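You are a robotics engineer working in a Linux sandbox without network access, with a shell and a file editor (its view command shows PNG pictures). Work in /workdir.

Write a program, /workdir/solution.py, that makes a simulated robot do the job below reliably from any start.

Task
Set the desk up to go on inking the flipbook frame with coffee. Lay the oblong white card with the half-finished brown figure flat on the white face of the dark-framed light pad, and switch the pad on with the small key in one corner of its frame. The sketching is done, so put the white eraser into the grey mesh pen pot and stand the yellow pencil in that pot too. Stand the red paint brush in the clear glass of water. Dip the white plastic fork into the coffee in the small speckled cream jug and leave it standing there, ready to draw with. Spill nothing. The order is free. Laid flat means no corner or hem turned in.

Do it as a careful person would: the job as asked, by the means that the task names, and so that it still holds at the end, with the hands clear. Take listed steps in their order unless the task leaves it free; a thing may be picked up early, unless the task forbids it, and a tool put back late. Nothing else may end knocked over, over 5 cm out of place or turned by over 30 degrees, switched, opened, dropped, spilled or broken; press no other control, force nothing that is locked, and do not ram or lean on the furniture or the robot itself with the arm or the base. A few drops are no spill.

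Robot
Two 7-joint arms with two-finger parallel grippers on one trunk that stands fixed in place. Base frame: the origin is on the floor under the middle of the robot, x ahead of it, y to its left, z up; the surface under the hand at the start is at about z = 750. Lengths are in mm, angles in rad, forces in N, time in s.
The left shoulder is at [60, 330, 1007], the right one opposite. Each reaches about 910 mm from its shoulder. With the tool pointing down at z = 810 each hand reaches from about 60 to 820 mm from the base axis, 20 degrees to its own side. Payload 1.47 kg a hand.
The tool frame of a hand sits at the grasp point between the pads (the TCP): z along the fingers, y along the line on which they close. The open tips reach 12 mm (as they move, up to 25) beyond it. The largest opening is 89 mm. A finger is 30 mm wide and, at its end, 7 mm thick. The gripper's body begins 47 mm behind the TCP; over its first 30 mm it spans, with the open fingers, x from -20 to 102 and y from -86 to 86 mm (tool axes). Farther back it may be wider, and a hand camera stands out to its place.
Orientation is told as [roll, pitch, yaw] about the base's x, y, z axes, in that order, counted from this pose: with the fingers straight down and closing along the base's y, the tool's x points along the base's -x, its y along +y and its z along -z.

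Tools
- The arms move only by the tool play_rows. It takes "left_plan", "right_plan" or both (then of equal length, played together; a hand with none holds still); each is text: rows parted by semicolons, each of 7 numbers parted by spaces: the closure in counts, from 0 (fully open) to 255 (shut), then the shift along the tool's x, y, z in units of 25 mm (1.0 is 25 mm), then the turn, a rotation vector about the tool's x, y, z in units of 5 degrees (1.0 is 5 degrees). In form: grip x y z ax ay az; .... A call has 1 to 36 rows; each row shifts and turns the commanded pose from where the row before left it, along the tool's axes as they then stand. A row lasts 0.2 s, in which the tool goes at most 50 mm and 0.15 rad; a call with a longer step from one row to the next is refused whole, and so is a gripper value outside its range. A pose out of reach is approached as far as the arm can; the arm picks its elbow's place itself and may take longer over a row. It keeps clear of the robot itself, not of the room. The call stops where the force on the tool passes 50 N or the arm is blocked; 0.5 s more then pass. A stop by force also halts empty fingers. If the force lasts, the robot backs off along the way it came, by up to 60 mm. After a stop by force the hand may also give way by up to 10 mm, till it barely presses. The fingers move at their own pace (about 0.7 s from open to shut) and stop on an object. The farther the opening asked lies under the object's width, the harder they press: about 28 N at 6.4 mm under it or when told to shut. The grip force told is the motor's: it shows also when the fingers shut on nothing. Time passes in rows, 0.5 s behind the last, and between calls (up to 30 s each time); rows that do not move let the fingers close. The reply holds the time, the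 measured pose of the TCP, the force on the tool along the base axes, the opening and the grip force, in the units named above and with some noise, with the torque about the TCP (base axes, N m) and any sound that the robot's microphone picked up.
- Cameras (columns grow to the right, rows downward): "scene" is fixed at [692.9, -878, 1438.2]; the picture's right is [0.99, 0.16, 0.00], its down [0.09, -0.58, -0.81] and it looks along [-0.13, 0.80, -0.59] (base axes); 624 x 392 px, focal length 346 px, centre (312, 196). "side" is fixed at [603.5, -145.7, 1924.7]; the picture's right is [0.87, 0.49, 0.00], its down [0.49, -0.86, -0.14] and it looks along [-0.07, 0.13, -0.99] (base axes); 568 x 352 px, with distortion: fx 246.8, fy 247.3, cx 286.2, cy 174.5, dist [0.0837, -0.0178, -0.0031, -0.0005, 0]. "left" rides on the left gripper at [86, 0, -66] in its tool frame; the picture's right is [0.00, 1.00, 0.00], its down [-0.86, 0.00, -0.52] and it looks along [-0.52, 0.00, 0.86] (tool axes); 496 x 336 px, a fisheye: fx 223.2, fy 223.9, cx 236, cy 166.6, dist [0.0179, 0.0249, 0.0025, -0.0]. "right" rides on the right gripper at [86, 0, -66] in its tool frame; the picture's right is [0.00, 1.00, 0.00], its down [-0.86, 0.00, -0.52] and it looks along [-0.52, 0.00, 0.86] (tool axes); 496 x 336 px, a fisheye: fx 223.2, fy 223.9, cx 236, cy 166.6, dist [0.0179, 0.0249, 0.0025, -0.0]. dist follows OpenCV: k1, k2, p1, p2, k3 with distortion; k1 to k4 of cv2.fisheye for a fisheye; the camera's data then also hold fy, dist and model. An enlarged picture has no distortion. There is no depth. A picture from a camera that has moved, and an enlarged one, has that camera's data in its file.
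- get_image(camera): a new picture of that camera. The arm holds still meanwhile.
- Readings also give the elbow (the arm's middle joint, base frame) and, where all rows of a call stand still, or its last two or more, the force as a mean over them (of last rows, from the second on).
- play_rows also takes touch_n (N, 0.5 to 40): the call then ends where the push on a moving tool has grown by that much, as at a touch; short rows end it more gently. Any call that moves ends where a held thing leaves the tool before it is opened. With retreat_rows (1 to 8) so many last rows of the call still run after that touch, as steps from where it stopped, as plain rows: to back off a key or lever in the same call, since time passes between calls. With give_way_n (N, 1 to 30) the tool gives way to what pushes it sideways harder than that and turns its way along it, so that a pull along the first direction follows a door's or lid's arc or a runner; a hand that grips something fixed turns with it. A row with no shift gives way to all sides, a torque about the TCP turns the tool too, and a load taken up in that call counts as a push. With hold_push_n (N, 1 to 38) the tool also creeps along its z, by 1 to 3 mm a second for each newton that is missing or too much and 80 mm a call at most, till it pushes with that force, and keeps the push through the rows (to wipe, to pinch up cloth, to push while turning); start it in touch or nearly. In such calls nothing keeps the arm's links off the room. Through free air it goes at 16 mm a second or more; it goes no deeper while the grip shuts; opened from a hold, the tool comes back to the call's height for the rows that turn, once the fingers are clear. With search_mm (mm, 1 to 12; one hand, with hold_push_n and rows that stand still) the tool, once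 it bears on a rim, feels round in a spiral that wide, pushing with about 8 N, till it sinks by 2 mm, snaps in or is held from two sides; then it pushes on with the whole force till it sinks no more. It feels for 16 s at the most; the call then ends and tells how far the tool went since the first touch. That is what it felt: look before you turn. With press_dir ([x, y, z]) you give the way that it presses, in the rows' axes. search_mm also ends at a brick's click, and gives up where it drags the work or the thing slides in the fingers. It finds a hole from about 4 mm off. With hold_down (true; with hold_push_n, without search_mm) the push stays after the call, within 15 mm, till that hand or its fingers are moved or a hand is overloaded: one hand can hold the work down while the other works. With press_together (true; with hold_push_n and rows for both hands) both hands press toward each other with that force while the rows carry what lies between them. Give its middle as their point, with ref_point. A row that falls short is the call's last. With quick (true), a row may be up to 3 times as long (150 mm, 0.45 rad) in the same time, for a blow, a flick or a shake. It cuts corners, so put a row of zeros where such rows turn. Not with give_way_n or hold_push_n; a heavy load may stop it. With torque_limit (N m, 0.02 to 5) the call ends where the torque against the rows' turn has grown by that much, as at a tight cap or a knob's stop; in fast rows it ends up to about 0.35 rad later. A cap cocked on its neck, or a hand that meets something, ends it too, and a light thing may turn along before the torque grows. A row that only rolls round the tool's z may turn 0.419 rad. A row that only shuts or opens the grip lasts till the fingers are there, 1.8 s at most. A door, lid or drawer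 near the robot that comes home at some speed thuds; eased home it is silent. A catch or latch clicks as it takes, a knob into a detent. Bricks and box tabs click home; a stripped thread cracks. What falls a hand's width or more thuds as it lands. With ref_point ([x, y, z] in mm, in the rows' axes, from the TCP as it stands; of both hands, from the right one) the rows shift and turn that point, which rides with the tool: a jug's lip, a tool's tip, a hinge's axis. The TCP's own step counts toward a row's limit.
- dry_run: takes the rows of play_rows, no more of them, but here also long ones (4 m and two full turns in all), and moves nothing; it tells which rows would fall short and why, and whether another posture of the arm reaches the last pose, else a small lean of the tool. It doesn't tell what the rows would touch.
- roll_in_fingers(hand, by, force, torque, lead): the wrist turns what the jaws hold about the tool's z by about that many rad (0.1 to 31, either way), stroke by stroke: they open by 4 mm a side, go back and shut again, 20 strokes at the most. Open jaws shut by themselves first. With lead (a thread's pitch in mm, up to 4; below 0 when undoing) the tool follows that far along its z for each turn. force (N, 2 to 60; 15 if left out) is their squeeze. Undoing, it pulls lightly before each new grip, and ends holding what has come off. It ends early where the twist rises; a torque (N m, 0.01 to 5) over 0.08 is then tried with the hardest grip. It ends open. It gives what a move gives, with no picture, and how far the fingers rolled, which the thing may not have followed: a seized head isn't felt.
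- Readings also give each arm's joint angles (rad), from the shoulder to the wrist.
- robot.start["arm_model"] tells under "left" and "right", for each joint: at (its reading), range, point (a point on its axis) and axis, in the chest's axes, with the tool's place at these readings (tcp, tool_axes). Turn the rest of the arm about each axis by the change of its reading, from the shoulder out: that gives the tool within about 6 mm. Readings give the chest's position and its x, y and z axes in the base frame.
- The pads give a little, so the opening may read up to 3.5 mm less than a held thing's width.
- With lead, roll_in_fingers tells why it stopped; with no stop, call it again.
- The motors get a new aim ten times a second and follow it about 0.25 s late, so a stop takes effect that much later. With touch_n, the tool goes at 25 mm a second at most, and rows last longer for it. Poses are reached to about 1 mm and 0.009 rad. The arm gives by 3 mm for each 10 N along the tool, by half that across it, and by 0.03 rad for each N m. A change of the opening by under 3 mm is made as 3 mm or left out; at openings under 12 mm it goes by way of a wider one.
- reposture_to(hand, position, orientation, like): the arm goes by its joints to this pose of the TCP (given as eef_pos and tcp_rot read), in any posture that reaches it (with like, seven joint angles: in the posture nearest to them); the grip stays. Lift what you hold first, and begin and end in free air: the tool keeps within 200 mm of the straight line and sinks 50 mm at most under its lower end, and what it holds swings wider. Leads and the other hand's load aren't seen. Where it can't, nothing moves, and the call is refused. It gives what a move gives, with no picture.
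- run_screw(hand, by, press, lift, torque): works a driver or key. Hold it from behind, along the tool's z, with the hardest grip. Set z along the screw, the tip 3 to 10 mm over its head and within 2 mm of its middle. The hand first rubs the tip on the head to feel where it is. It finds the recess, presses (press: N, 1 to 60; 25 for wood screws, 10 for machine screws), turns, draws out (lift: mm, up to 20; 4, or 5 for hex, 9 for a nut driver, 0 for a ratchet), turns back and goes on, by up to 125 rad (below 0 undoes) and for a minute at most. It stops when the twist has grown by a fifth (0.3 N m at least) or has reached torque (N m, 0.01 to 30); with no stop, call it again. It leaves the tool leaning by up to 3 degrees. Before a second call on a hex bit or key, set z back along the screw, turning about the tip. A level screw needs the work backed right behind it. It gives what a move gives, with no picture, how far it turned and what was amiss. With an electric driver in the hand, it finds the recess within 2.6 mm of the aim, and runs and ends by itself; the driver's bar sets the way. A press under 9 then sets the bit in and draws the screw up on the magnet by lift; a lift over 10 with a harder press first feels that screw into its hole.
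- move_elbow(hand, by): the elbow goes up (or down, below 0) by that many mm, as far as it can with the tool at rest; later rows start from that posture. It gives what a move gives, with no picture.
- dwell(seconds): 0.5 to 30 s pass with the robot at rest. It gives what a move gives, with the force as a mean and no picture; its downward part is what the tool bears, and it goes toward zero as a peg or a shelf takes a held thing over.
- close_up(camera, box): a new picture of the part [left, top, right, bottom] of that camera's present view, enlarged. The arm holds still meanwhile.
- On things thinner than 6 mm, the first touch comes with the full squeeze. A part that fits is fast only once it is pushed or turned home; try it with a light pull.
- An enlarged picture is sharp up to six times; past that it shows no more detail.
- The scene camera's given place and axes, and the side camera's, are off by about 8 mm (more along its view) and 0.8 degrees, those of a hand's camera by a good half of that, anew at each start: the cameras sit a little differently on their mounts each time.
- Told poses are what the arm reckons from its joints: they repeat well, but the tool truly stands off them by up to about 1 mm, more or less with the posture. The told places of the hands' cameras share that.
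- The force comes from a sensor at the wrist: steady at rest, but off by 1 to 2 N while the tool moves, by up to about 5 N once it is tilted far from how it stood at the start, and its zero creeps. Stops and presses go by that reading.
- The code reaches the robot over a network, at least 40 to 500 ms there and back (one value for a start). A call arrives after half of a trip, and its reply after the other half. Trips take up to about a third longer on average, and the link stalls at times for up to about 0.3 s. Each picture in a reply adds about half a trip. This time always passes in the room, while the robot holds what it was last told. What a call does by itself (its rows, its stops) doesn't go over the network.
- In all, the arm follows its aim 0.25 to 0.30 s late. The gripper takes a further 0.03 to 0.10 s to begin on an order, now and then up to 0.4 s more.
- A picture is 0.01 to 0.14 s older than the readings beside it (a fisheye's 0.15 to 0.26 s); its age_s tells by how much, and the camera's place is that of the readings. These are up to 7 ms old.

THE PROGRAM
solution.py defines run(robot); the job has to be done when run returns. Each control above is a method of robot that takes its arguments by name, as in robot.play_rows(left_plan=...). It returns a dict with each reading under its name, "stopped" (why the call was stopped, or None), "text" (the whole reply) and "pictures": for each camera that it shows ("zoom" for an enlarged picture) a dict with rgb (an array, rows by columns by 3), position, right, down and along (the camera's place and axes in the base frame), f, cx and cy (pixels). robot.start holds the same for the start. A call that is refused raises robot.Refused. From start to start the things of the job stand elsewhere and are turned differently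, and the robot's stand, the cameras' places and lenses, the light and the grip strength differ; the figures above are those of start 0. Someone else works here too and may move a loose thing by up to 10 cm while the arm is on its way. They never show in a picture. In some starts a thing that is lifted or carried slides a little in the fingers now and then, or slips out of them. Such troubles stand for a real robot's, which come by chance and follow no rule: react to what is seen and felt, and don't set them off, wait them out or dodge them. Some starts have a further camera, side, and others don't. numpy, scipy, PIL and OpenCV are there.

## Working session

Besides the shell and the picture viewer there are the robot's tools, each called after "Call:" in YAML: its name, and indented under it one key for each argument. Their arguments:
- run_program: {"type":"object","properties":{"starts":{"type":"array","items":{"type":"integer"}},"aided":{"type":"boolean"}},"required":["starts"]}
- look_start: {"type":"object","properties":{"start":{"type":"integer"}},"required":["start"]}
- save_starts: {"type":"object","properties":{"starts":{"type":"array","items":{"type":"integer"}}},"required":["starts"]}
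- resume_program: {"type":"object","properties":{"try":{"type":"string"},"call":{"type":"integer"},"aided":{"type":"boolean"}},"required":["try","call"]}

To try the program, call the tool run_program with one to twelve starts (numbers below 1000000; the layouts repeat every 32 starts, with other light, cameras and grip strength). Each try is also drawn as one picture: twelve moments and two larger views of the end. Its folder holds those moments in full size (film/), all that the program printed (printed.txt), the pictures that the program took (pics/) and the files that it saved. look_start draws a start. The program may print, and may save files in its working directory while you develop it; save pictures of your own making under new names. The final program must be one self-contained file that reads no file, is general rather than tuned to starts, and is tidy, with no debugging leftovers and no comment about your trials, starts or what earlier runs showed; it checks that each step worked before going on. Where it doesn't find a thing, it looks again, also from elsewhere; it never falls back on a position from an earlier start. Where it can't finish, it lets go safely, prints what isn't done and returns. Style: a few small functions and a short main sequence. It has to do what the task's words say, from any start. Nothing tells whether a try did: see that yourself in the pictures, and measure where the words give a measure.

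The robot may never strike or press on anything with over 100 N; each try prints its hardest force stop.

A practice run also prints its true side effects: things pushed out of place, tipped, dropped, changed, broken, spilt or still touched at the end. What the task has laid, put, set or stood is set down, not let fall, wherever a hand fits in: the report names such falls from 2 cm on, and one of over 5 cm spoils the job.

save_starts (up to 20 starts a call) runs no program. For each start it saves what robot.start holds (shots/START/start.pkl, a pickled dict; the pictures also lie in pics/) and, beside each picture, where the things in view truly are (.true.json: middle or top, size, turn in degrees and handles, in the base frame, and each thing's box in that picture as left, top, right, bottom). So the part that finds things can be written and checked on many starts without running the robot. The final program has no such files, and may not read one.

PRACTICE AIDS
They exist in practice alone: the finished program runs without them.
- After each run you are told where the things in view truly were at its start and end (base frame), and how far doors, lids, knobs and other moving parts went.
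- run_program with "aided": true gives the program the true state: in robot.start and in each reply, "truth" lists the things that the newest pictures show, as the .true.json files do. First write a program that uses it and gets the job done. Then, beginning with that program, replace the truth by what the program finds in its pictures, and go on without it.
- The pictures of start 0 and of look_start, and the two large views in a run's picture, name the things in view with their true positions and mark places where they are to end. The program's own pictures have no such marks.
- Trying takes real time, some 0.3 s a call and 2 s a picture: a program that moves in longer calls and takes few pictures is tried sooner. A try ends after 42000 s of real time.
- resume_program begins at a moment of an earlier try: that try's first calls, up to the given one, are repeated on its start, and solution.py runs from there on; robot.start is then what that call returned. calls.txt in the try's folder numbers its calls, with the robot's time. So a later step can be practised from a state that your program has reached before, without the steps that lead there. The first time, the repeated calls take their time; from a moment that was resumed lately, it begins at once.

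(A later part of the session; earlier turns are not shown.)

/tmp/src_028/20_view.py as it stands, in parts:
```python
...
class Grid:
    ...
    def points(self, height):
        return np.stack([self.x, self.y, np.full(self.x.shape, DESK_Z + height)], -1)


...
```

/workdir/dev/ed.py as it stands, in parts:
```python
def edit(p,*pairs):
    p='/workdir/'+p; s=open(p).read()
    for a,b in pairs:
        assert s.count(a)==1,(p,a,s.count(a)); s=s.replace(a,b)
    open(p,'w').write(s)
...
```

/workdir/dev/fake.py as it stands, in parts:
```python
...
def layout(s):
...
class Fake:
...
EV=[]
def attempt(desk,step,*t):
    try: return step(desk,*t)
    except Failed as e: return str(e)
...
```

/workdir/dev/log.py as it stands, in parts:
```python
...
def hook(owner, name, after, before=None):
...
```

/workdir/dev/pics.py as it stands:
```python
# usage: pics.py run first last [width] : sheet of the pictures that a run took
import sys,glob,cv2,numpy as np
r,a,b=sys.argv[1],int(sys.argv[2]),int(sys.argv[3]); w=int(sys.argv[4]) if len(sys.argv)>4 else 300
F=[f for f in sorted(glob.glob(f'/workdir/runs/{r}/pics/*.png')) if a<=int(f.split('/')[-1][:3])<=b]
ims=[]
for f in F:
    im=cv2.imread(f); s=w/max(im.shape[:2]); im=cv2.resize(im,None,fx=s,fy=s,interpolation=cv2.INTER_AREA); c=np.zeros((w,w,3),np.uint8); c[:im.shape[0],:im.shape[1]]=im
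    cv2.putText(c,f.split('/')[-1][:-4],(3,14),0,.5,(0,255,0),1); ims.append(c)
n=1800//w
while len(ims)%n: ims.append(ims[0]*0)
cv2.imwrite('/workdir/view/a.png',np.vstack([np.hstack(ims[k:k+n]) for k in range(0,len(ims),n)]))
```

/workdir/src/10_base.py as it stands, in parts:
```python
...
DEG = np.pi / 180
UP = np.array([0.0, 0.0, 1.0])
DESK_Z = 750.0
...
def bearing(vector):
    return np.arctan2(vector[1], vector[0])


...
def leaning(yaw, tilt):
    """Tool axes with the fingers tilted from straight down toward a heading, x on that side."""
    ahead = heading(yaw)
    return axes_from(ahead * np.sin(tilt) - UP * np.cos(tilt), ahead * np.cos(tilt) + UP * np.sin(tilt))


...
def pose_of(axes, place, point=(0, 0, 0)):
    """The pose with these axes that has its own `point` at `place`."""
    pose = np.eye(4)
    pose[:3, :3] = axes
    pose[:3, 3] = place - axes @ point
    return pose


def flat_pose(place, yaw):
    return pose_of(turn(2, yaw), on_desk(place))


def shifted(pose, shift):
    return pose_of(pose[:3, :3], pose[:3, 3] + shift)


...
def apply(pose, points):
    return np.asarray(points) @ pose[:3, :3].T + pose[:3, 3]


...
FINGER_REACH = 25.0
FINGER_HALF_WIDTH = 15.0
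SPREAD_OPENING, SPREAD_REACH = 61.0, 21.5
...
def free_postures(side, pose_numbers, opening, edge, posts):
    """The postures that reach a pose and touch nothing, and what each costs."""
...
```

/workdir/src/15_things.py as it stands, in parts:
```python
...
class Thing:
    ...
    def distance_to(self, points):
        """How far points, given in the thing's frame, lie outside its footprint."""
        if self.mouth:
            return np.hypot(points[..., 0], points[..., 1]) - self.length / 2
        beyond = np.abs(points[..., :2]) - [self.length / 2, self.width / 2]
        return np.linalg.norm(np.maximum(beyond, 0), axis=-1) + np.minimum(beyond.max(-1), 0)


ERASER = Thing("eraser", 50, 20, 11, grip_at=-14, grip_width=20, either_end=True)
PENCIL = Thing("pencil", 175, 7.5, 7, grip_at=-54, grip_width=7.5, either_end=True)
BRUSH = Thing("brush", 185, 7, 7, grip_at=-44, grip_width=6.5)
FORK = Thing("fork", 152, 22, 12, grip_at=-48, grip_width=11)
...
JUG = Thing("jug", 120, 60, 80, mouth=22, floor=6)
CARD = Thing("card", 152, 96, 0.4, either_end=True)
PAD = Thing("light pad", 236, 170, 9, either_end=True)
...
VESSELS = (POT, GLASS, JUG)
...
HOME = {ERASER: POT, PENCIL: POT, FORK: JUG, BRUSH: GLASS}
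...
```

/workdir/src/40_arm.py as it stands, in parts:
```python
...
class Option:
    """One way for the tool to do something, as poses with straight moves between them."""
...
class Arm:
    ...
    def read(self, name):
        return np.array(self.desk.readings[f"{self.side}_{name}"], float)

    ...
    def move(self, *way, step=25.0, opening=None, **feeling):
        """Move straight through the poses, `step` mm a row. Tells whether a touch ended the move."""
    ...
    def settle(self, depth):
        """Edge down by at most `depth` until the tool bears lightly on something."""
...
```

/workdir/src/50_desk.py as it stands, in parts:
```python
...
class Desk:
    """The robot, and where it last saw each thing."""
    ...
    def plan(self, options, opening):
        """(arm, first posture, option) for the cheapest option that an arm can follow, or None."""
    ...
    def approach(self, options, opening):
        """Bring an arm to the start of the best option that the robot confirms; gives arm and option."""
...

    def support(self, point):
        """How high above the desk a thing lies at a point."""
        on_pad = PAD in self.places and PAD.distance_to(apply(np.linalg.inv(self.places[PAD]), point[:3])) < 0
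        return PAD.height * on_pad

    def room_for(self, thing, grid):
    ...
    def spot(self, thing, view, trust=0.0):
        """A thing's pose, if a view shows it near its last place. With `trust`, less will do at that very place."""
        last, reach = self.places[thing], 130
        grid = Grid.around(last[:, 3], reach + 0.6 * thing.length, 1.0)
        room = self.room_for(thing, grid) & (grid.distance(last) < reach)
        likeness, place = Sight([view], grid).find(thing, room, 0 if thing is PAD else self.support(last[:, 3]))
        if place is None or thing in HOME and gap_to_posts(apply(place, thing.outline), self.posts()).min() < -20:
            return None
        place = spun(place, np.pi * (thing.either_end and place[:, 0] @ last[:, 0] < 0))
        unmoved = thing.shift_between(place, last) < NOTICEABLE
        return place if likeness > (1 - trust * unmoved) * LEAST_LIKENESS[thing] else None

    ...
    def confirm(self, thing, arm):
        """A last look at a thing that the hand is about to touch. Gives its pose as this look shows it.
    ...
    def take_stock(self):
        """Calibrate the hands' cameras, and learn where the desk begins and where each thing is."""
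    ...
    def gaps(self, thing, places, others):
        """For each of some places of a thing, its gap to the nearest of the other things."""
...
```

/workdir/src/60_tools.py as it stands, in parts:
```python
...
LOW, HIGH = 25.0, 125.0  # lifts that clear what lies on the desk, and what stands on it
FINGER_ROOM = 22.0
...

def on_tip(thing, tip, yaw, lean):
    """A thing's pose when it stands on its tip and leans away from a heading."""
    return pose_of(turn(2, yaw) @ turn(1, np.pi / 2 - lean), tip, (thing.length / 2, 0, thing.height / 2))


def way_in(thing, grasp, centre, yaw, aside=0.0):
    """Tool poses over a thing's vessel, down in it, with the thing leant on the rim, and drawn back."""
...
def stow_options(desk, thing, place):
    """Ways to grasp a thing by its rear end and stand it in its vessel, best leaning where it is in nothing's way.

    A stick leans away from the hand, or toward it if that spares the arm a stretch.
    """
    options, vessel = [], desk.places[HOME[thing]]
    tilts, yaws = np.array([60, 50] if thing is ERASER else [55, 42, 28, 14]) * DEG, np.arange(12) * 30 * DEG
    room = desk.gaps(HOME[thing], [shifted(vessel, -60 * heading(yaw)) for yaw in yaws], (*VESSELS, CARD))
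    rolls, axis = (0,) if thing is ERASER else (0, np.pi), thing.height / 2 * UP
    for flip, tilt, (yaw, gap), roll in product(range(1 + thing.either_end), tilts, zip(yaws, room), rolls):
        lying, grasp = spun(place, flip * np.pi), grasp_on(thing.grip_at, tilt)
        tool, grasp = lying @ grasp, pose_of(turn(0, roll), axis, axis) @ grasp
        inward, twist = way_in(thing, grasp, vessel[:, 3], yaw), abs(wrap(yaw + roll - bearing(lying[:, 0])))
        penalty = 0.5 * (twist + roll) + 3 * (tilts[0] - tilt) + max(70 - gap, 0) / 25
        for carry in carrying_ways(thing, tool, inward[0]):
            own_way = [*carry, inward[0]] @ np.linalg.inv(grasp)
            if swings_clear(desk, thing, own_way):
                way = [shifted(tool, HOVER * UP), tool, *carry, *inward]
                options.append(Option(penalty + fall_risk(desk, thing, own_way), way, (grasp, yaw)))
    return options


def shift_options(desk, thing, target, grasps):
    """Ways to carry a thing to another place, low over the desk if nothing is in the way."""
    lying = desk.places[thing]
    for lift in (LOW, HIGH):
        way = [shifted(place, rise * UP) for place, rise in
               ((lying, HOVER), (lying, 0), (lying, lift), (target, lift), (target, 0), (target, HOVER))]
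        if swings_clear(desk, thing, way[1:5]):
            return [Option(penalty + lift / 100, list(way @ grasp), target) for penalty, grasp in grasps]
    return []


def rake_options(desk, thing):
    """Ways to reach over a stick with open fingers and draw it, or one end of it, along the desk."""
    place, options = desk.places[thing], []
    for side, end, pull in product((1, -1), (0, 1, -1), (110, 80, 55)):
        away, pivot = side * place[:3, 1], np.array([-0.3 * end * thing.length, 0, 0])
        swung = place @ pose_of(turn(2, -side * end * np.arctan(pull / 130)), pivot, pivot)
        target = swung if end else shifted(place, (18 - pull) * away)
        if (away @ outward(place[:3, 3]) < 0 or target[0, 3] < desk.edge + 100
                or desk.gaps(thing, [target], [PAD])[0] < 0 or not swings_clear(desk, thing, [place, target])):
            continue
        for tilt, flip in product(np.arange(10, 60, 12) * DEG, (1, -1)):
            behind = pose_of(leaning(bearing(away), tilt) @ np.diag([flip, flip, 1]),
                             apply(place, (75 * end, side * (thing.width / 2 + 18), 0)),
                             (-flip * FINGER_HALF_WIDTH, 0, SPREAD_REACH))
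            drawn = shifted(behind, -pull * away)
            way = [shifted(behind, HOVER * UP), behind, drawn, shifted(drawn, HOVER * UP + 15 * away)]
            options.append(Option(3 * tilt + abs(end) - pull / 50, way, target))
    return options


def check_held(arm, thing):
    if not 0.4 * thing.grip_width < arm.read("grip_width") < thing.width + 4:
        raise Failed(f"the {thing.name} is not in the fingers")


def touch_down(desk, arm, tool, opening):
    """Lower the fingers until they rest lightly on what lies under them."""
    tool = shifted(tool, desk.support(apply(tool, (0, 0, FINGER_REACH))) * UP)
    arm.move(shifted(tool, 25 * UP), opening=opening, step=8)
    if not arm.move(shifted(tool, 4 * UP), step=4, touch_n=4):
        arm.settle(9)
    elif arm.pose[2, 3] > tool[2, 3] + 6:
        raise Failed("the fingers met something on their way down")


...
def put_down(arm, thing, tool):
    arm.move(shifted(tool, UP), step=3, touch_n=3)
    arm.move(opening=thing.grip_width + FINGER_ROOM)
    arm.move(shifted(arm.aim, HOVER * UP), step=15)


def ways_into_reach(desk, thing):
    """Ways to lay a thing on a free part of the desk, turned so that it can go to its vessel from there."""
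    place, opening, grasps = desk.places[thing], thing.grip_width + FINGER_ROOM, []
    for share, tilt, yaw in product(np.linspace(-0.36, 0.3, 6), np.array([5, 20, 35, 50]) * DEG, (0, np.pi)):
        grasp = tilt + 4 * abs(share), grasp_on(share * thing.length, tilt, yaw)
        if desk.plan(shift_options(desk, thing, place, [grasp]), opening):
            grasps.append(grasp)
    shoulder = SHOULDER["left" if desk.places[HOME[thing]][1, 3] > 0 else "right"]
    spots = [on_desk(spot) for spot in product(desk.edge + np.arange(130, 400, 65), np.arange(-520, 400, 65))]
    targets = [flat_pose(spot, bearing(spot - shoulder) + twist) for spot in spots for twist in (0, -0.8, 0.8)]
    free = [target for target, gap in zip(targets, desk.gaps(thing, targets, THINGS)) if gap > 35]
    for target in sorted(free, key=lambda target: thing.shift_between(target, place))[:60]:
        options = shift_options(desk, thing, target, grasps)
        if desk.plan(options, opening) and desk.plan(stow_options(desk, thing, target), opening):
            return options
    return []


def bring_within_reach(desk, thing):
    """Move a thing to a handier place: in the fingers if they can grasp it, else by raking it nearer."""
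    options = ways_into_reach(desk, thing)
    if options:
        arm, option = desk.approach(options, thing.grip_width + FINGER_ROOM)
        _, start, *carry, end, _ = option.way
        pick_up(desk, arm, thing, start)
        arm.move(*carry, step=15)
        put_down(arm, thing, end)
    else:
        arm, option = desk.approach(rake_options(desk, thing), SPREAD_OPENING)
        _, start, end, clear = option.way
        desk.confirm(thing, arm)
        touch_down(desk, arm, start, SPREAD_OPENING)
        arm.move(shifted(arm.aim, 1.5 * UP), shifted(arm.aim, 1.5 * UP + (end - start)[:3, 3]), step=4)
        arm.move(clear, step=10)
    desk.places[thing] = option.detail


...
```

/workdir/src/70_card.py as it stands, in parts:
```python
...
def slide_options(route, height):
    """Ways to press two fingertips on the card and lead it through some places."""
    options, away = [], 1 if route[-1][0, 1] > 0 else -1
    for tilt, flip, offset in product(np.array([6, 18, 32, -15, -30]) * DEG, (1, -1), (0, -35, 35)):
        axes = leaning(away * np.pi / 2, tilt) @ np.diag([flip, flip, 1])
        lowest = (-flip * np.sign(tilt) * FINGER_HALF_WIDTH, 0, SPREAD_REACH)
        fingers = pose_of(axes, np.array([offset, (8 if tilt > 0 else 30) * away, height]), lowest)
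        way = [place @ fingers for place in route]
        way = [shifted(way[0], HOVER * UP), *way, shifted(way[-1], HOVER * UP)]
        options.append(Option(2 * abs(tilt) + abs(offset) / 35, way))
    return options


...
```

View /workdir/view/b.png

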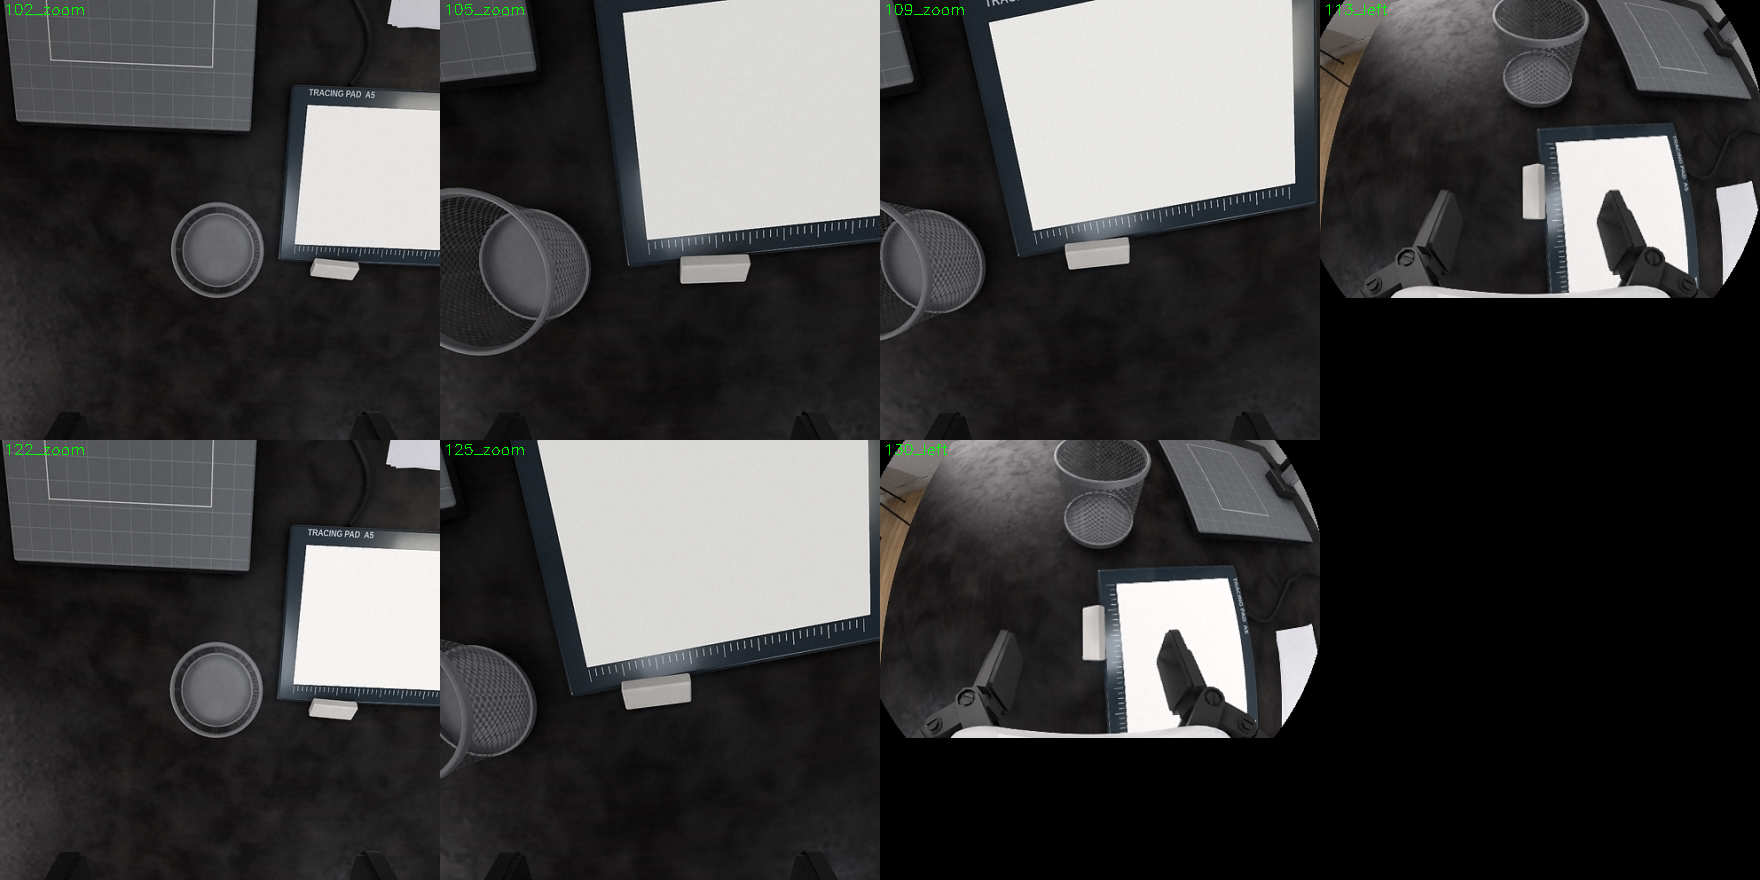

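View /workdir/view/a.png

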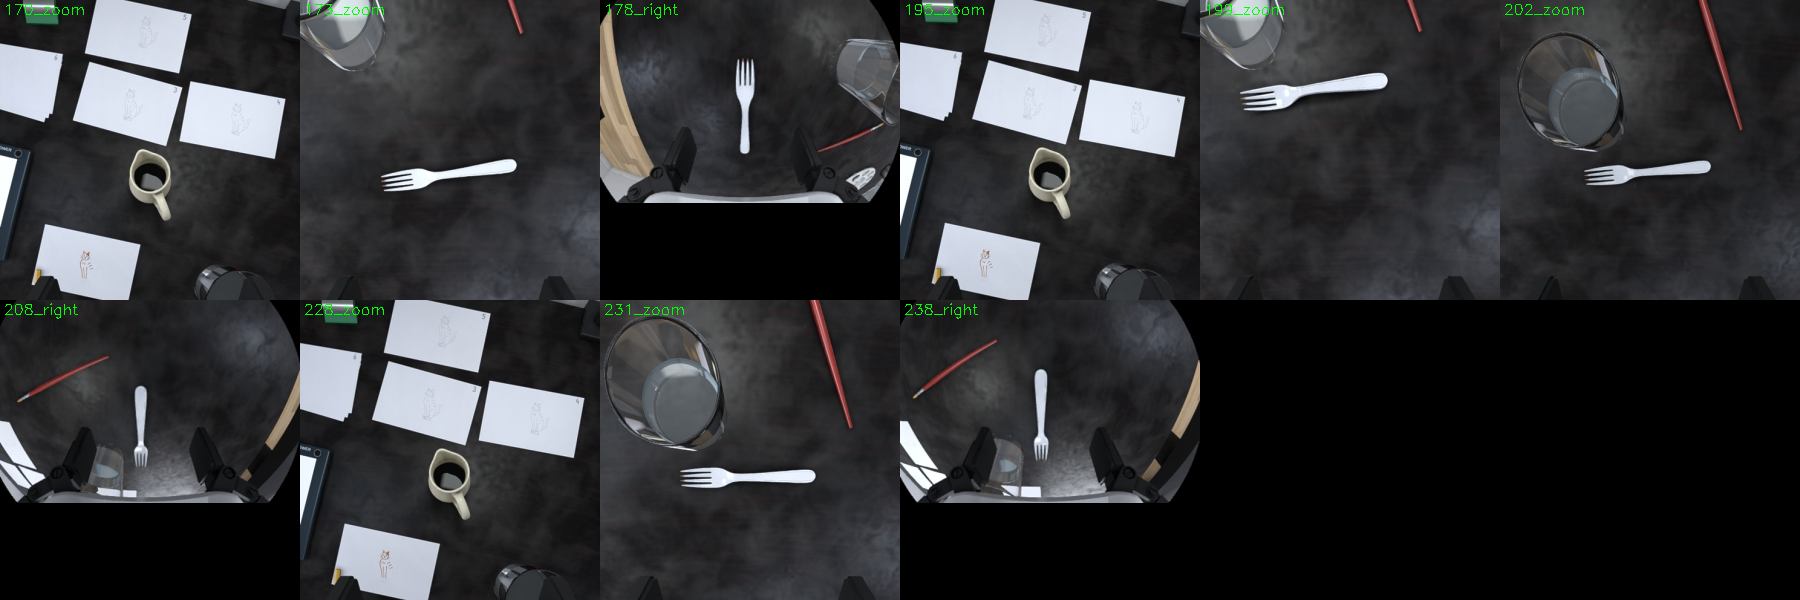

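```bash
cd /workdir && sed -n 176,196p runs/037_start75/calls.txt | tr '\n' ';'; echo; ls runs/037_start105/pics | grep png | tr '\n' ' '; echo; grep -c "not in the fingers" runs/*/notes.txt | grep -v ":0"; grep -h -B3 "fork is not in the fingers" runs/0[23]*/notes.txt | cut -c1-170; echo; grep -c "left the tool" runs/*/notes.txt | grep -v ":0" | tr '\n' ' '
```

```text
176 395.0 s play_rows;177 397.2 s play_rows;178 398.8 s dwell;179 400.0 s play_rows;180 401.3 s play_rows;181 402.5 s play_rows;182 403.7 s play_rows;183 405.1 s play_rows;184 406.3 s play_rows;185 407.6 s play_rows;186 408.8 s play_rows;187 410.2 s play_rows;188 412.0 s play_rows;189 417.2 s play_rows;190 420.2 s reposture_to;191 422.1 s play_rows;192 423.6 s dwell;193 424.1 s close_up;194 427.6 s reposture_to;195 429.1 s dwell;196 429.6 s close_up;
000_left.png 000_right.png 000_scene.png 000_side.png 002_left.png 004_right.png 012_left.png 015_left.png 019_left.png 022_left.png 027_right.png 031_right.png 034_right.png 038_right.png 043_zoom.png 048_zoom.png 054_zoom.png 062_zoom.png 075_zoom.png 078_zoom.png 082_zoom.png 087_left.png 103_left.png 113_zoom.png 117_zoom.png 120_zoom.png 127_right.png 147_zoom.png 151_zoom.png 157_right.png 173_right.png 178_right.png 188_zoom.png 194_zoom.png 200_zoom.png 208_right.png 224_zoom.png 231_zoom.png 234_zoom.png 242_right.png 257_right.png 262_right.png 270_zoom.png 276_zoom.png 279_zoom.png 284_left.png 298_left.png 304_left.png 311_zoom.png 314_zoom.png 317_zoom.png 322_left.png 330_zoom.png 336_left.png 350_zoom.png 353_zoom.png 356_zoom.png 360_zoom.png 365_zoom.png 372_zoom.png 375_zoom.png 378_zoom.png 
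runs/013_start15/notes.txt:4
runs/017_start13/notes.txt:1
runs/027_start53/notes.txt:1
runs/031_start96/notes.txt:1
[176s c101 #22]   move touch_down  [-0.6  0.5 -0.2] F [0.  0.1 0.2] w 32.8
[183s c109 #22]   settle -1.39
[184s c110 #22]   move pick_up  [-0.1  0.1 -0.3] F [ 0.5 -1.   1.7] w 0.0
[184s c110 #22] FAILED stow the fork is not in the fingers

runs/013_start15/notes.txt:4 runs/013_start7/notes.txt:4 runs/014_start15/notes.txt:1 runs/017_start18/notes.txt:1 runs/025_start42/notes.txt:2 runs/026_start22/notes.txt:1 runs/026_start23/notes.txt:1 runs/027_start45/notes.txt:1 runs/027_start50/notes.txt:1 runs/027_start54/notes.txt:2 runs/027_start78/notes.txt:1 runs/030_start49/notes.txt:2 runs/030_start72/notes.txt:3 runs/031_start65/notes.txt:1 runs/031_start96/notes.txt:1 runs/035_start67/notes.txt:1 runs/035_start73/notes.txt:1 
```

```bash
cd /workdir && python dev/pics.py 037_start105 117 242 300; grep -B5 -A4 "not in the fingers" runs/027_start53/notes.txt runs/031_start96/notes.txt | cut -c1-190
```

```text
runs/027_start53/notes.txt-[172s c97 #21] PLAN ('carry_home', 'fork') right tilt 42.0 pen 3.67 [-1.9  0.6  1.5  2.6  0.2  0.5 -1.7]
runs/027_start53/notes.txt-[173s c99 #22] find fork confirm 0.94 [ 477.  -290.    67.9] 
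runs/027_start53/notes.txt-[176s c101 #22]   move touch_down  [-0.6  0.5 -0.2] F [0.  0.1 0.2] w 32.8
runs/027_start53/notes.txt-[183s c109 #22]   settle -1.39
runs/027_start53/notes.txt-[184s c110 #22]   move pick_up  [-0.1  0.1 -0.3] F [ 0.5 -1.   1.7] w 0.0
runs/027_start53/notes.txt:[184s c110 #22] FAILED stow the fork is not in the fingers
runs/027_start53/notes.txt-[190s c111 #22]   move let_go  [ 0.5  0.9 -0.5] F [-0.2 -0.3 -0.3] w 0.0
runs/027_start53/notes.txt-[196s c115 #23] find jug locate 0.7 [ 932.4 -341.6   88.2] 
runs/027_start53/notes.txt-[196s c115 #23] is_home fork False
runs/027_start53/notes.txt-[200s c118 #24] find fork locate 0.95 [ 433.  -262.6   69.5] 
--
runs/031_start96/notes.txt-[179s c100 #21] PLAN ('bring_within_reach', 'brush') right tilt 5.0 pen 0.48 [-0.3  0.7  0.   1.5  0.   0.9 -0.3]
runs/031_start96/notes.txt-[181s c102 #22] find brush confirm 0.68 [ 684.  -473.4 -177.3] 
runs/031_start96/notes.txt-[184s c104 #22]   move touch_down  [ 0.5 -0.4  0.2] F [ 0.1 -0.4  0.5] w 28.7
runs/031_start96/notes.txt-[192s c113 #22]   settle -0.5
runs/031_start96/notes.txt-[193s c114 #22]   move pick_up  [ 0.1 -0.1  0.7] F [-0.4  0.3  1.7] w 0.0
runs/031_start96/notes.txt:[193s c114 #22] FAILED stow the brush is not in the fingers
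runs/031_start96/notes.txt-[199s c115 #22]   move let_go  [-0.8  0.2  0.1] F [-0.2 -0.1  0.7] w 0.0
runs/031_start96/notes.txt-[204s c119 #23] find glass locate 0.37 [ 523.6 -451.2  177.2] 
runs/031_start96/notes.txt-[204s c119 #23] is_home brush False
runs/031_start96/notes.txt-[207s c122 #24] find brush locate 0.75 [ 755.4 -417.8  178.1] 
```

View /workdir/view/a.png

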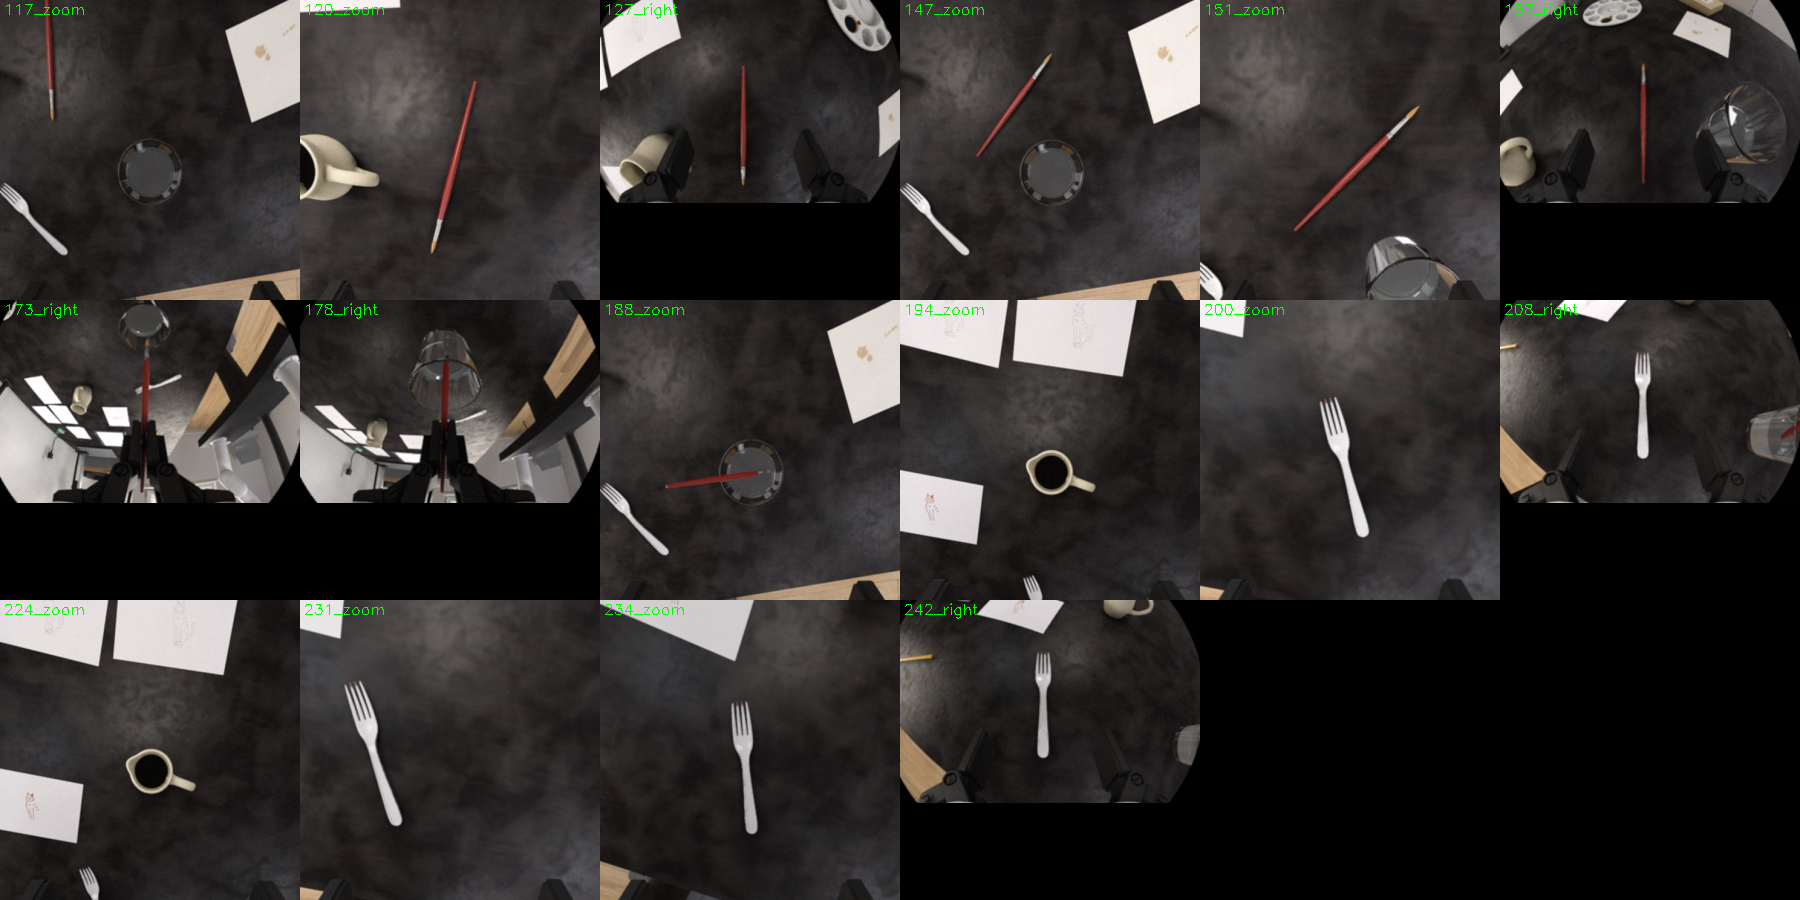

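```bash
cd /workdir && cat dev/fake.py; echo ------; head -30 dev/t_fall.py; nproc
```

```text
exec(open('/workdir/dev/off.py').read())
import json,os
KNOWN={20:[(660,30),(532,66,127),(425,538,0),(390,-30,-118),(918,-279,26),(739,-390,0),(580,-83,87),(762,-103,34)],
21:[(710,-20),(633,123,160),(565,297,0),(591,193,-177),(692,-211,86),(558,-551,0),(477,-289,-112),(933,-326,88)],
22:[(510,-70),(269,84,12),(413,359,0),(439,26,114),(853,-416,63),(370,-309,0),(591,-95,27),(557,-286,132)],
23:[(610,-20),(335,-18,110),(645,414,0),(437,90,99),(776,-337,-112),(493,-416,0),(477,-113,98),(650,-177,160)],
24:[(610,-20),(414,6,27),(500,274,0),(554,-202,-117),(608,-326,2),(626,-505,0),(340,-309,-138),(692,-200,-83)],
25:[(660,30),(462,-118,-150),(543,239,0),(455,19,78),(669,-372,-36),(512,-515,0),(714,39,-20),(777,-124,63)],
26:[(660,-20),(566,-120,-174),(637,433,0),(445,22,-23),(669,-411,50),(438,-174,0),(476,-376,-54),(732,-162,-152)],
27:[(660,30),(450,-54,-160),(398,271,0),(528,110,-38),(700,-325,26),(569,-73,0),(391,-200,-168),(803,-121,47)],
28:[(710,-20),(445,123,-92),(519,221,0),(668,-208,-80),(844,-309,-139),(460,-214,0),(458,-342,-121),(833,-5,146)],
29:[(660,30),(356,-4,-27),(590,123,0),(434,201,-19),(727,-292,24),(445,-451,0),(768,80,55),(771,-38,1)],
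30:[(660,30),(492,45,-36),(563,315,0),(779,-28,-50),(727,-400,49),(523,-397,0),(789,-201,-42),(662,-190,-119)],
31:[(510,30),(336,-174,53),(262,269,0),(429,-90,-161),(913,-289,-1),(263,-434,0),(228,-62,102),(442,-254,37)],
32:[(510,30),(336,-174,53),(262,269,0),(170,121,174),(913,-289,-1),(263,-434,0),(228,-62,102),(442,-254,37)],
}
def layout(s):
    if s in KNOWN:
        c,*rest=KNOWN[s]; l={CARD:flat_pose(c,-np.pi/2),PAD:flat_pose(np.add(c,(65,240)),-np.pi/2)}
        for t,(x,y,a) in zip((ERASER,POT,PENCIL,BRUSH,GLASS,FORK,JUG),rest): l[t]=true_pose(t,{NAMES[t.name]:dict(centre=(x,y,0),yaw=a)})
        return l
    if s>=100: return random_layout(s)
    T={}
    for f in glob.glob(f'/workdir/shots/{s}/**/*.true.json',recursive=True):
        for t in json.load(open(f))['things']: T[t['name']]=t
    return {th:true_pose(th,T) for th in THINGS if NAMES[th.name] in T}
def random_layout(s):
    r=np.random.default_rng(s); c=np.array([r.choice([510,560,610,660,660,710]),r.choice([-70,-20,-20,30])])
    l={CARD:flat_pose(c,-np.pi/2),PAD:flat_pose(c+(65,240),-np.pi/2)}
    R={POT:(-160,350),GLASS:(-130,-400),JUG:(80,-175),ERASER:(-175,20),PENCIL:(-130,35),FORK:(-120,-160),BRUSH:(90,-340)}
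    for t,m in R.items():
        while 1:
            p=flat_pose(c+m+r.choice([180,230,310])*np.sqrt(r.random())*heading(r.uniform(0,6.283))[:2],r.uniform(-np.pi,np.pi)); pts=apply(p,t.outline)
            if min(np.linalg.norm((p[:3,3]-S)[:2]) for S in SHOULDER.values())>880 or pts[:,0].min()<c[0]-325: continue
            if pts[:,0].max()>c[0]+190 and pts[:,1].max()>c[1]-250: continue
            if min(o.distance_to(apply(np.linalg.inv(q),pts)).min()-(-20 if o is CARD else 10 if o is PAD else 5 if o is JUG else 22) for o,q in l.items() if t.mouth or o is not CARD)>0: break
        l[t]=p
    return l
class Fake:
    class Refused(Exception): pass
    def __init__(s,l):
        s.start=pickle.load(open('/workdir/shots/0/start.pkl','rb')); s.l=l; s.q={h:np.array(s.start[h+'_joint angles']) for h in SHOULDER}; s.n=0; s.lit=False; s.home=set(); s.ev=[]
        s.w={h:89 for h in SHOULDER}; s.held=8; s.T={h:pose_of(*forward(h,s.q[h])[:2:-1]) for h in SHOULDER}; s.travel=0
    def reply(s,text=''):
        s.n+=1; r=dict(stopped=None,text=text)
        for h,T in s.T.items():
            r.update({h+'_joint angles':s.q[h],h+'_eef_pos':T[:3,3],h+'_tcp_rot':Rotation.from_matrix(T[:3,:3]@turn(1,np.pi)).as_euler('xyz'),h+'_grip_width':s.w[h]})
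        return r
    def dwell(s,seconds): return s.reply()
    def reposture_to(s,hand,position,orientation,like):
        s.travel+=np.abs(s.q[hand]-like).max(); s.q[hand]=np.array(like); s.T[hand]=pose_of(*forward(hand,s.q[hand])[:2:-1]); return s.reply()
    def dry_run(s,**k): return s.reply('every row is in reach')
    def play_rows(s,left_plan=None,right_plan=None,**k):
        h='left' if left_plan else 'right'
        for row in (left_plan or right_plan).split(';'):
            v=np.array(row.split(),float); s.T[h]=s.T[h]@pose_of(Rotation.from_rotvec(v[4:]*5*DEG).as_matrix(),v[1:4]*25); s.w[h]=max(89*(1-v[0]/255),s.held)
            J=inverse(h,s.T[h])
            if len(J): s.q[h]=J[np.linalg.norm(J-s.q[h],axis=1).argmin()]
        return s.reply()
def world(d): return d.robot
Desk.look=lambda s,arm,box=None: s
Desk.spot=lambda s,t,v,trust=0: s.places[t]
Desk.confirm=lambda s,t,a: (setattr(s.robot,'held',t.grip_width or (s.robot.held if t.mouth else 1)),s.places[t])[1]
Arm.settle=lambda s,d: None
def take_stock(s):
    s.survey(); s.edge=s.robot.l[CARD][0,3]-330
    s.places={t:spun(p,np.pi*(t.either_end and p[1,0]>0)) for t,p in s.robot.l.items()}
    s.places[NAPKIN]=flat_pose(s.places[PAD][:2,3]+(-55,-870),12*DEG)
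    for v in VESSELS: s.locate(v)
Desk.take_stock=take_stock
def shows_pad_lit(d,p,c): return d.robot.lit
def is_home(d,t):
    d.locate(HOME[t]); d.tops[t]=getattr(d.robot,t.name,None); return t in d.robot.home
hook(globals(),'stand_in',lambda r,d,a,t,g,yaw:setattr(d.robot,t.name,-heading(yaw)*{BRUSH:67,FORK:38,PENCIL:56}[t]))
hook(globals(),'press_key',lambda r,d,f:setattr(d.robot,'lit',True)); hook(globals(),'carry_home',lambda r,d,t:d.robot.home.add(t))
EV=[]
def attempt(desk,step,*t):
    try: return step(desk,*t)
    except Failed as e: return str(e)
for n in ('bring_within_reach','lift_off_card','rake_options'): hook(globals(),n,None,lambda d,t,n=n:EV.append(n[:5]+' '+t.name))
def note(*a):
    if a[0]=='FAILED': EV.append('F:'+str([x for x,_ in stack()][:4])+a[2][:30])
def trial(s):
    EV.clear(); free_postures.cache_clear(); r=Fake(layout(s)); t=time.time(); _run(r)
    ev=[f'{e} x{EV.count(e)}' for e in dict.fromkeys(EV)]
    print(s,r.l[CARD][:2,3],'calls',r.n,'rad',round(r.travel),'cpu',round(time.time()-t),ev,flush=True)
if __name__=='__main__':
    for s in eval("np.r_["+sys.argv[1]+"]"): trial(int(s))
------
exec(open('/workdir/dev/off.py').read())
import os,re
for r in sorted(os.listdir('runs')):
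    if r[:3]<'014' or not os.path.exists(f'runs/{r}/notes.txt') or not os.path.exists(f'runs/{r}/data.pkl'): continue
    L=open(f'runs/{r}/notes.txt').read().split('\n'); D=None
    for k,l in enumerate(L):
        if 'FAILED' in l and re.search('left the|slip|not in the fingers',l):
            D=D or pickle.load(open(f'runs/{r}/data.pkl','rb')); i=int(re.search(r'#(\d+)',l)[1])
            pl=[x for x in L[:k] if 'PLAN' in x]
            if not pl or i+1>=len(D): continue
            m=re.search(r"PLAN \('(\w+)', '?(\w+)",pl[-1]); name=m[2]
            if name not in D[i+1]['places']: print(r,m[1],name,l[:90]); continue
            g=D[i+1]['places'][name]; nxt=[x for x in L[k:] if 'PLAN' in x and name in x]
            if not nxt: print(r,name,'no replan'); continue
            j=int(re.search(r'#(\d+)',nxt[0])[1]); f=D[min(j+1,len(D)-1)]['places'][name]; s=D[i]['places'][name]; v=D[i]['places'][HOME[BY[name]].name]
            print(r[:3],r[9:],name,'landed, in release frame',apply(np.linalg.inv(g),f[:3,3])[:2].round(),'from start',np.linalg.norm((f-s)[:2,3]).round(),'to vessel',np.linalg.norm((f-v)[:2,3]).round(),'to edge',round(f[0,3]-D[i]['edge']))
2
```

```bash
cd /workdir && cp -r src /tmp/src_037 && python - <<'E'
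exec(open('/workdir/dev/ed.py').read())
edit('src/50_desk.py',('''    def support(self, point):
        """How high above the desk a thing lies at a point."""
        on_pad = PAD in self.places and PAD.distance_to(apply(np.linalg.inv(self.places[PAD]), point[:3])) < 0
        return PAD.height * on_pad
''','''    def support(self, points, margin=0.0):
        """How high above the desk a thing lies at each of some points."""
        on_pad = PAD in self.places and PAD.distance_to(apply(np.linalg.inv(self.places[PAD]), points)) < margin
        return PAD.height * on_pad
'''),('self.support(last[:, 3])','self.support(last[:3, 3])'))
edit('src/60_tools.py',
('''def on_tip(thing''','''def on_fingertips(point, yaw, tilt, flip, reach):
    """The tool's pose with the lowest edge of its leaning fingers at a point."""
    lowest = (-flip * np.sign(tilt) * FINGER_HALF_WIDTH, 0, reach)
    return pose_of(leaning(yaw, tilt) @ np.diag([flip, flip, 1]), np.asarray(point), lowest)


def finger_rise(desk, tool, opening):
    """How far above the desk the fingers may come to rest, because the pad lies under one of them."""
    outer = opening / 2 + 7
    corners = apply(tool, list(product((-FINGER_HALF_WIDTH, FINGER_HALF_WIDTH), (-outer, outer), (18, FINGER_REACH))))
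    return (DESK_Z + desk.support(corners, margin=4) - corners[:, 2]).max()


def pad_hinders(desk, thing, tool):
    """Whether the pad keeps the fingers from getting down to a thing beside it."""
    under_thing = desk.support(apply(tool, (-FINGER_HALF_WIDTH, 0, FINGER_REACH)))
    return finger_rise(desk, tool, thing.grip_width + FINGER_ROOM) > under_thing + 3


def on_tip(thing'''),
('''        inward, twist = way_in(''','''        if pad_hinders(desk, thing, tool):
            continue
        inward, twist = way_in('''),
('''            behind = pose_of(leaning(bearing(away), tilt) @ np.diag([flip, flip, 1]),
                             apply(place, (75 * end, side * (thing.width / 2 + 18), 0)),
                             (-flip * FINGER_HALF_WIDTH, 0, SPREAD_REACH))
''','''            behind = on_fingertips(apply(place, (75 * end, side * (thing.width / 2 + 18), 0)),
                                   bearing(away), tilt, flip, SPREAD_REACH)
'''),
('''def check_held(''','''def nudge_options(desk, thing):
    """Ways to push a thing clear of the pad and the vessels with the shut fingers."""
    place, options = desk.places[thing], []
    for (axis, extent), side in product(enumerate((thing.length, thing.width)), (1, -1)):
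        back = side * place[:3, axis]
        track = [shifted(place, -step * back) for step in (0, 15, 38)]
        gains = np.diff(desk.gaps(thing, track, (PAD, *VESSELS)))
        if gains[0] < -2 or gains[1] < 3 or track[2][0, 3] < desk.edge + 40:
            continue
        for tilt, flip in product(np.array([45, -45, 30, 15]) * DEG, (1, -1)):
            behind = on_fingertips(place[:3, 3] + (extent / 2 + 16) * back, bearing(back), tilt, flip, FINGER_REACH)
            pushed = shifted(behind, -50 * back)
            way = [shifted(behind, HIGH * UP), behind, pushed, shifted(pushed, HIGH * UP + 15 * back)]
            options.append(Option(-2 * abs(tilt) - gains.sum() / 15, way, track[2]))
    return options


def check_held('''),
('''    tool = shifted(tool, desk.support(apply(tool, (0, 0, FINGER_REACH))) * UP)
''','''    rise = finger_rise(desk, tool, opening)
    tool = shifted(tool, rise * UP)
'''),('arm.settle(9)','arm.settle(9 + rise)'),
('''        if desk.plan(shift_options(desk, thing, place, [grasp]), opening):
            grasps.append(grasp)
''','''        if desk.plan(shift_options(desk, thing, place, [grasp]), opening):
            grasps.append(grasp)
'''),
('''            return [Option(penalty + lift / 100, list(way @ grasp), target) for penalty, grasp in grasps]
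''','''            return [Option(penalty + lift / 100, list(way @ grasp), target) for penalty, grasp in grasps
                    if not pad_hinders(desk, thing, lying @ grasp)]
'''),
('''def bring_within_reach(desk, thing):
    """Move a thing to a handier place: in the fingers if they can grasp it, else by raking it nearer."""
''','''def push_along(desk, thing, options, opening):
    """Lead the fingertips just over the desk. If they begin on the pad, a light push takes them down its edge."""
    arm, option = desk.approach(options, opening)
    _, start, end, clear = option.way
    desk.confirm(thing, arm)
    touch_down(desk, arm, start, opening)
    end = shifted(arm.aim, (end - start)[:3, 3])
    if end[2, 3] > start[2, 3] + 4:
        arm.move(end, step=1.5, hold_push_n=2, press_dir=(-end[2, :3]).tolist())
    else:
        arm.move(shifted(arm.aim, 1.5 * UP), shifted(end, 1.5 * UP), step=4)
    arm.move(clear, step=10)
    desk.places[thing] = option.detail


def bring_within_reach(desk, thing):
    """Move a thing to a handier place: in the fingers if they can grasp it, else by pushing it."""
'''),
('''        put_down(arm, thing, end)
    else:
        arm, option = desk.approach(rake_options(desk, thing), SPREAD_OPENING)
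        _, start, end, clear = option.way
        desk.confirm(thing, arm)
        touch_down(desk, arm, start, SPREAD_OPENING)
        arm.move(shifted(arm.aim, 1.5 * UP), shifted(arm.aim, 1.5 * UP + (end - start)[:3, 3]), step=4)
        arm.move(clear, step=10)
    desk.places[thing] = option.detail
''','''        put_down(arm, thing, end)
        desk.places[thing] = option.detail
    elif thing is ERASER or desk.gaps(thing, [desk.places[thing]], [PAD])[0] < 25:
        push_along(desk, thing, nudge_options(desk, thing), 0)
    else:
        push_along(desk, thing, rake_options(desk, thing), SPREAD_OPENING)
'''))
edit('src/70_card.py',('''        axes = leaning(away * np.pi / 2, tilt) @ np.diag([flip, flip, 1])
        lowest = (-flip * np.sign(tilt) * FINGER_HALF_WIDTH, 0, SPREAD_REACH)
        fingers = pose_of(axes, np.array([offset, (8 if tilt > 0 else 30) * away, height]), lowest)
''','''        pressed = offset, (8 if tilt > 0 else 30) * away, height
        fingers = on_fingertips(pressed, away * np.pi / 2, tilt, flip, SPREAD_REACH)
'''))
E
cat > dev/t_land.py <<'E'
"""Plans for things that lie where they might land after a slip: t_land.py first last"""
import os
os.environ['OMP_NUM_THREADS']=os.environ['OPENBLAS_NUM_THREADS']='1'
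exec(open('/workdir/dev/fake.py').read().split("if __name__")[0])
from multiprocessing import Pool
hook(globals(),'nudge_options',None,lambda d,t:EV.append('nudge'))
def one(n):
    r=np.random.default_rng(n); s=int(r.integers(32)); th=[ERASER,PENCIL,FORK,BRUSH][n%4]; l=layout(s); v=l[HOME[th]]
    while 1:
        u=min(r.random()*1.3,1); p=flat_pose(l[th][:2,3]*(1-u)+u*v[:2,3]+r.normal(0,55,2),r.uniform(-np.pi,np.pi))
        pts=apply(p,th.outline)
        if all(o.distance_to(apply(np.linalg.inv(l[o]),pts)).min()>(-28 if o is JUG else 0) for o in VESSELS) and p[0,3]>l[CARD][0,3]-325: break
    l[th]=p; free_postures.cache_clear(); robot=Fake(l); d=Desk(robot); d.take_stock(); EV.clear(); t=time.time()
    why=attempt(d,stow,th)
    return n,s,th.name,why,[e for e in EV if e[0]!='F'],np.round(np.r_[p[:2,3],bearing(p[:,0])/DEG]),{o.name:round(d.gaps(th,[p],[o])[0]) for o in (PAD,*VESSELS) if d.gaps(th,[p],[o])[0]<70},round(time.time()-t)
if __name__=='__main__':
    R=Pool(2).map(one,[int(k) for k in eval("np.r_["+sys.argv[1]+"]")],1)
    for name in ('eraser','pencil','fork','brush'):
        L=[x for x in R if x[2]==name]; print(name,len(L),'direct',sum(not x[4] and not x[3] for x in L),'nudge',sum('nudge' in x[4] for x in L),'failed',sum(bool(x[3]) for x in L),'cpu max',max([x[7] for x in L]+[0]))
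        for x in L:
            if x[3]: print('   ',x)
E
time python dev/t_land.py 0:160
```

```text
eraser 40 direct 30 nudge 7 failed 7 cpu max 7
    (12, 19, 'eraser', 'no arm can get there', ['bring eraser', 'nudge'], array([639., 424., -54.]), {'pen pot': 6}, 1)
    (32, 28, 'eraser', 'no arm can get there', ['bring eraser', 'nudge'], array([611., 247., 119.]), {'light pad': 58, 'pen pot': 44}, 1)
    (40, 17, 'eraser', 'no arm can get there', ['bring eraser', 'nudge'], array([362., 441.,  37.]), {'pen pot': 24}, 2)
    (44, 21, 'eraser', 'no arm can get there', ['bring eraser', 'nudge'], array([ 628.,  244., -122.]), {'light pad': 40, 'pen pot': 32}, 2)
    (48, 4, 'eraser', 'no arm can get there', ['bring eraser', 'nudge'], array([589., 403.,  55.]), {'pen pot': 7}, 1)
    (104, 22, 'eraser', 'no arm can get there', ['bring eraser', 'nudge'], array([364., 331., -45.]), {'pen pot': 4}, 1)
    (140, 20, 'eraser', 'no arm can get there', ['bring eraser', 'nudge'], array([381., 583.,  38.]), {'pen pot': 13}, 1)
pencil 40 direct 36 nudge 0 failed 0 cpu max 13
fork 40 direct 28 nudge 0 failed 1 cpu max 10
    (150, 16, 'fork', 'no arm can get there', ['bring fork', 'rake_ fork'], array([836., -70., -69.]), {'jug': -19}, 1)
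brush 40 direct 25 nudge 0 failed 0 cpu max 15
real	5m25.779s
user	10m41.295s
sys	0m1.045s
```

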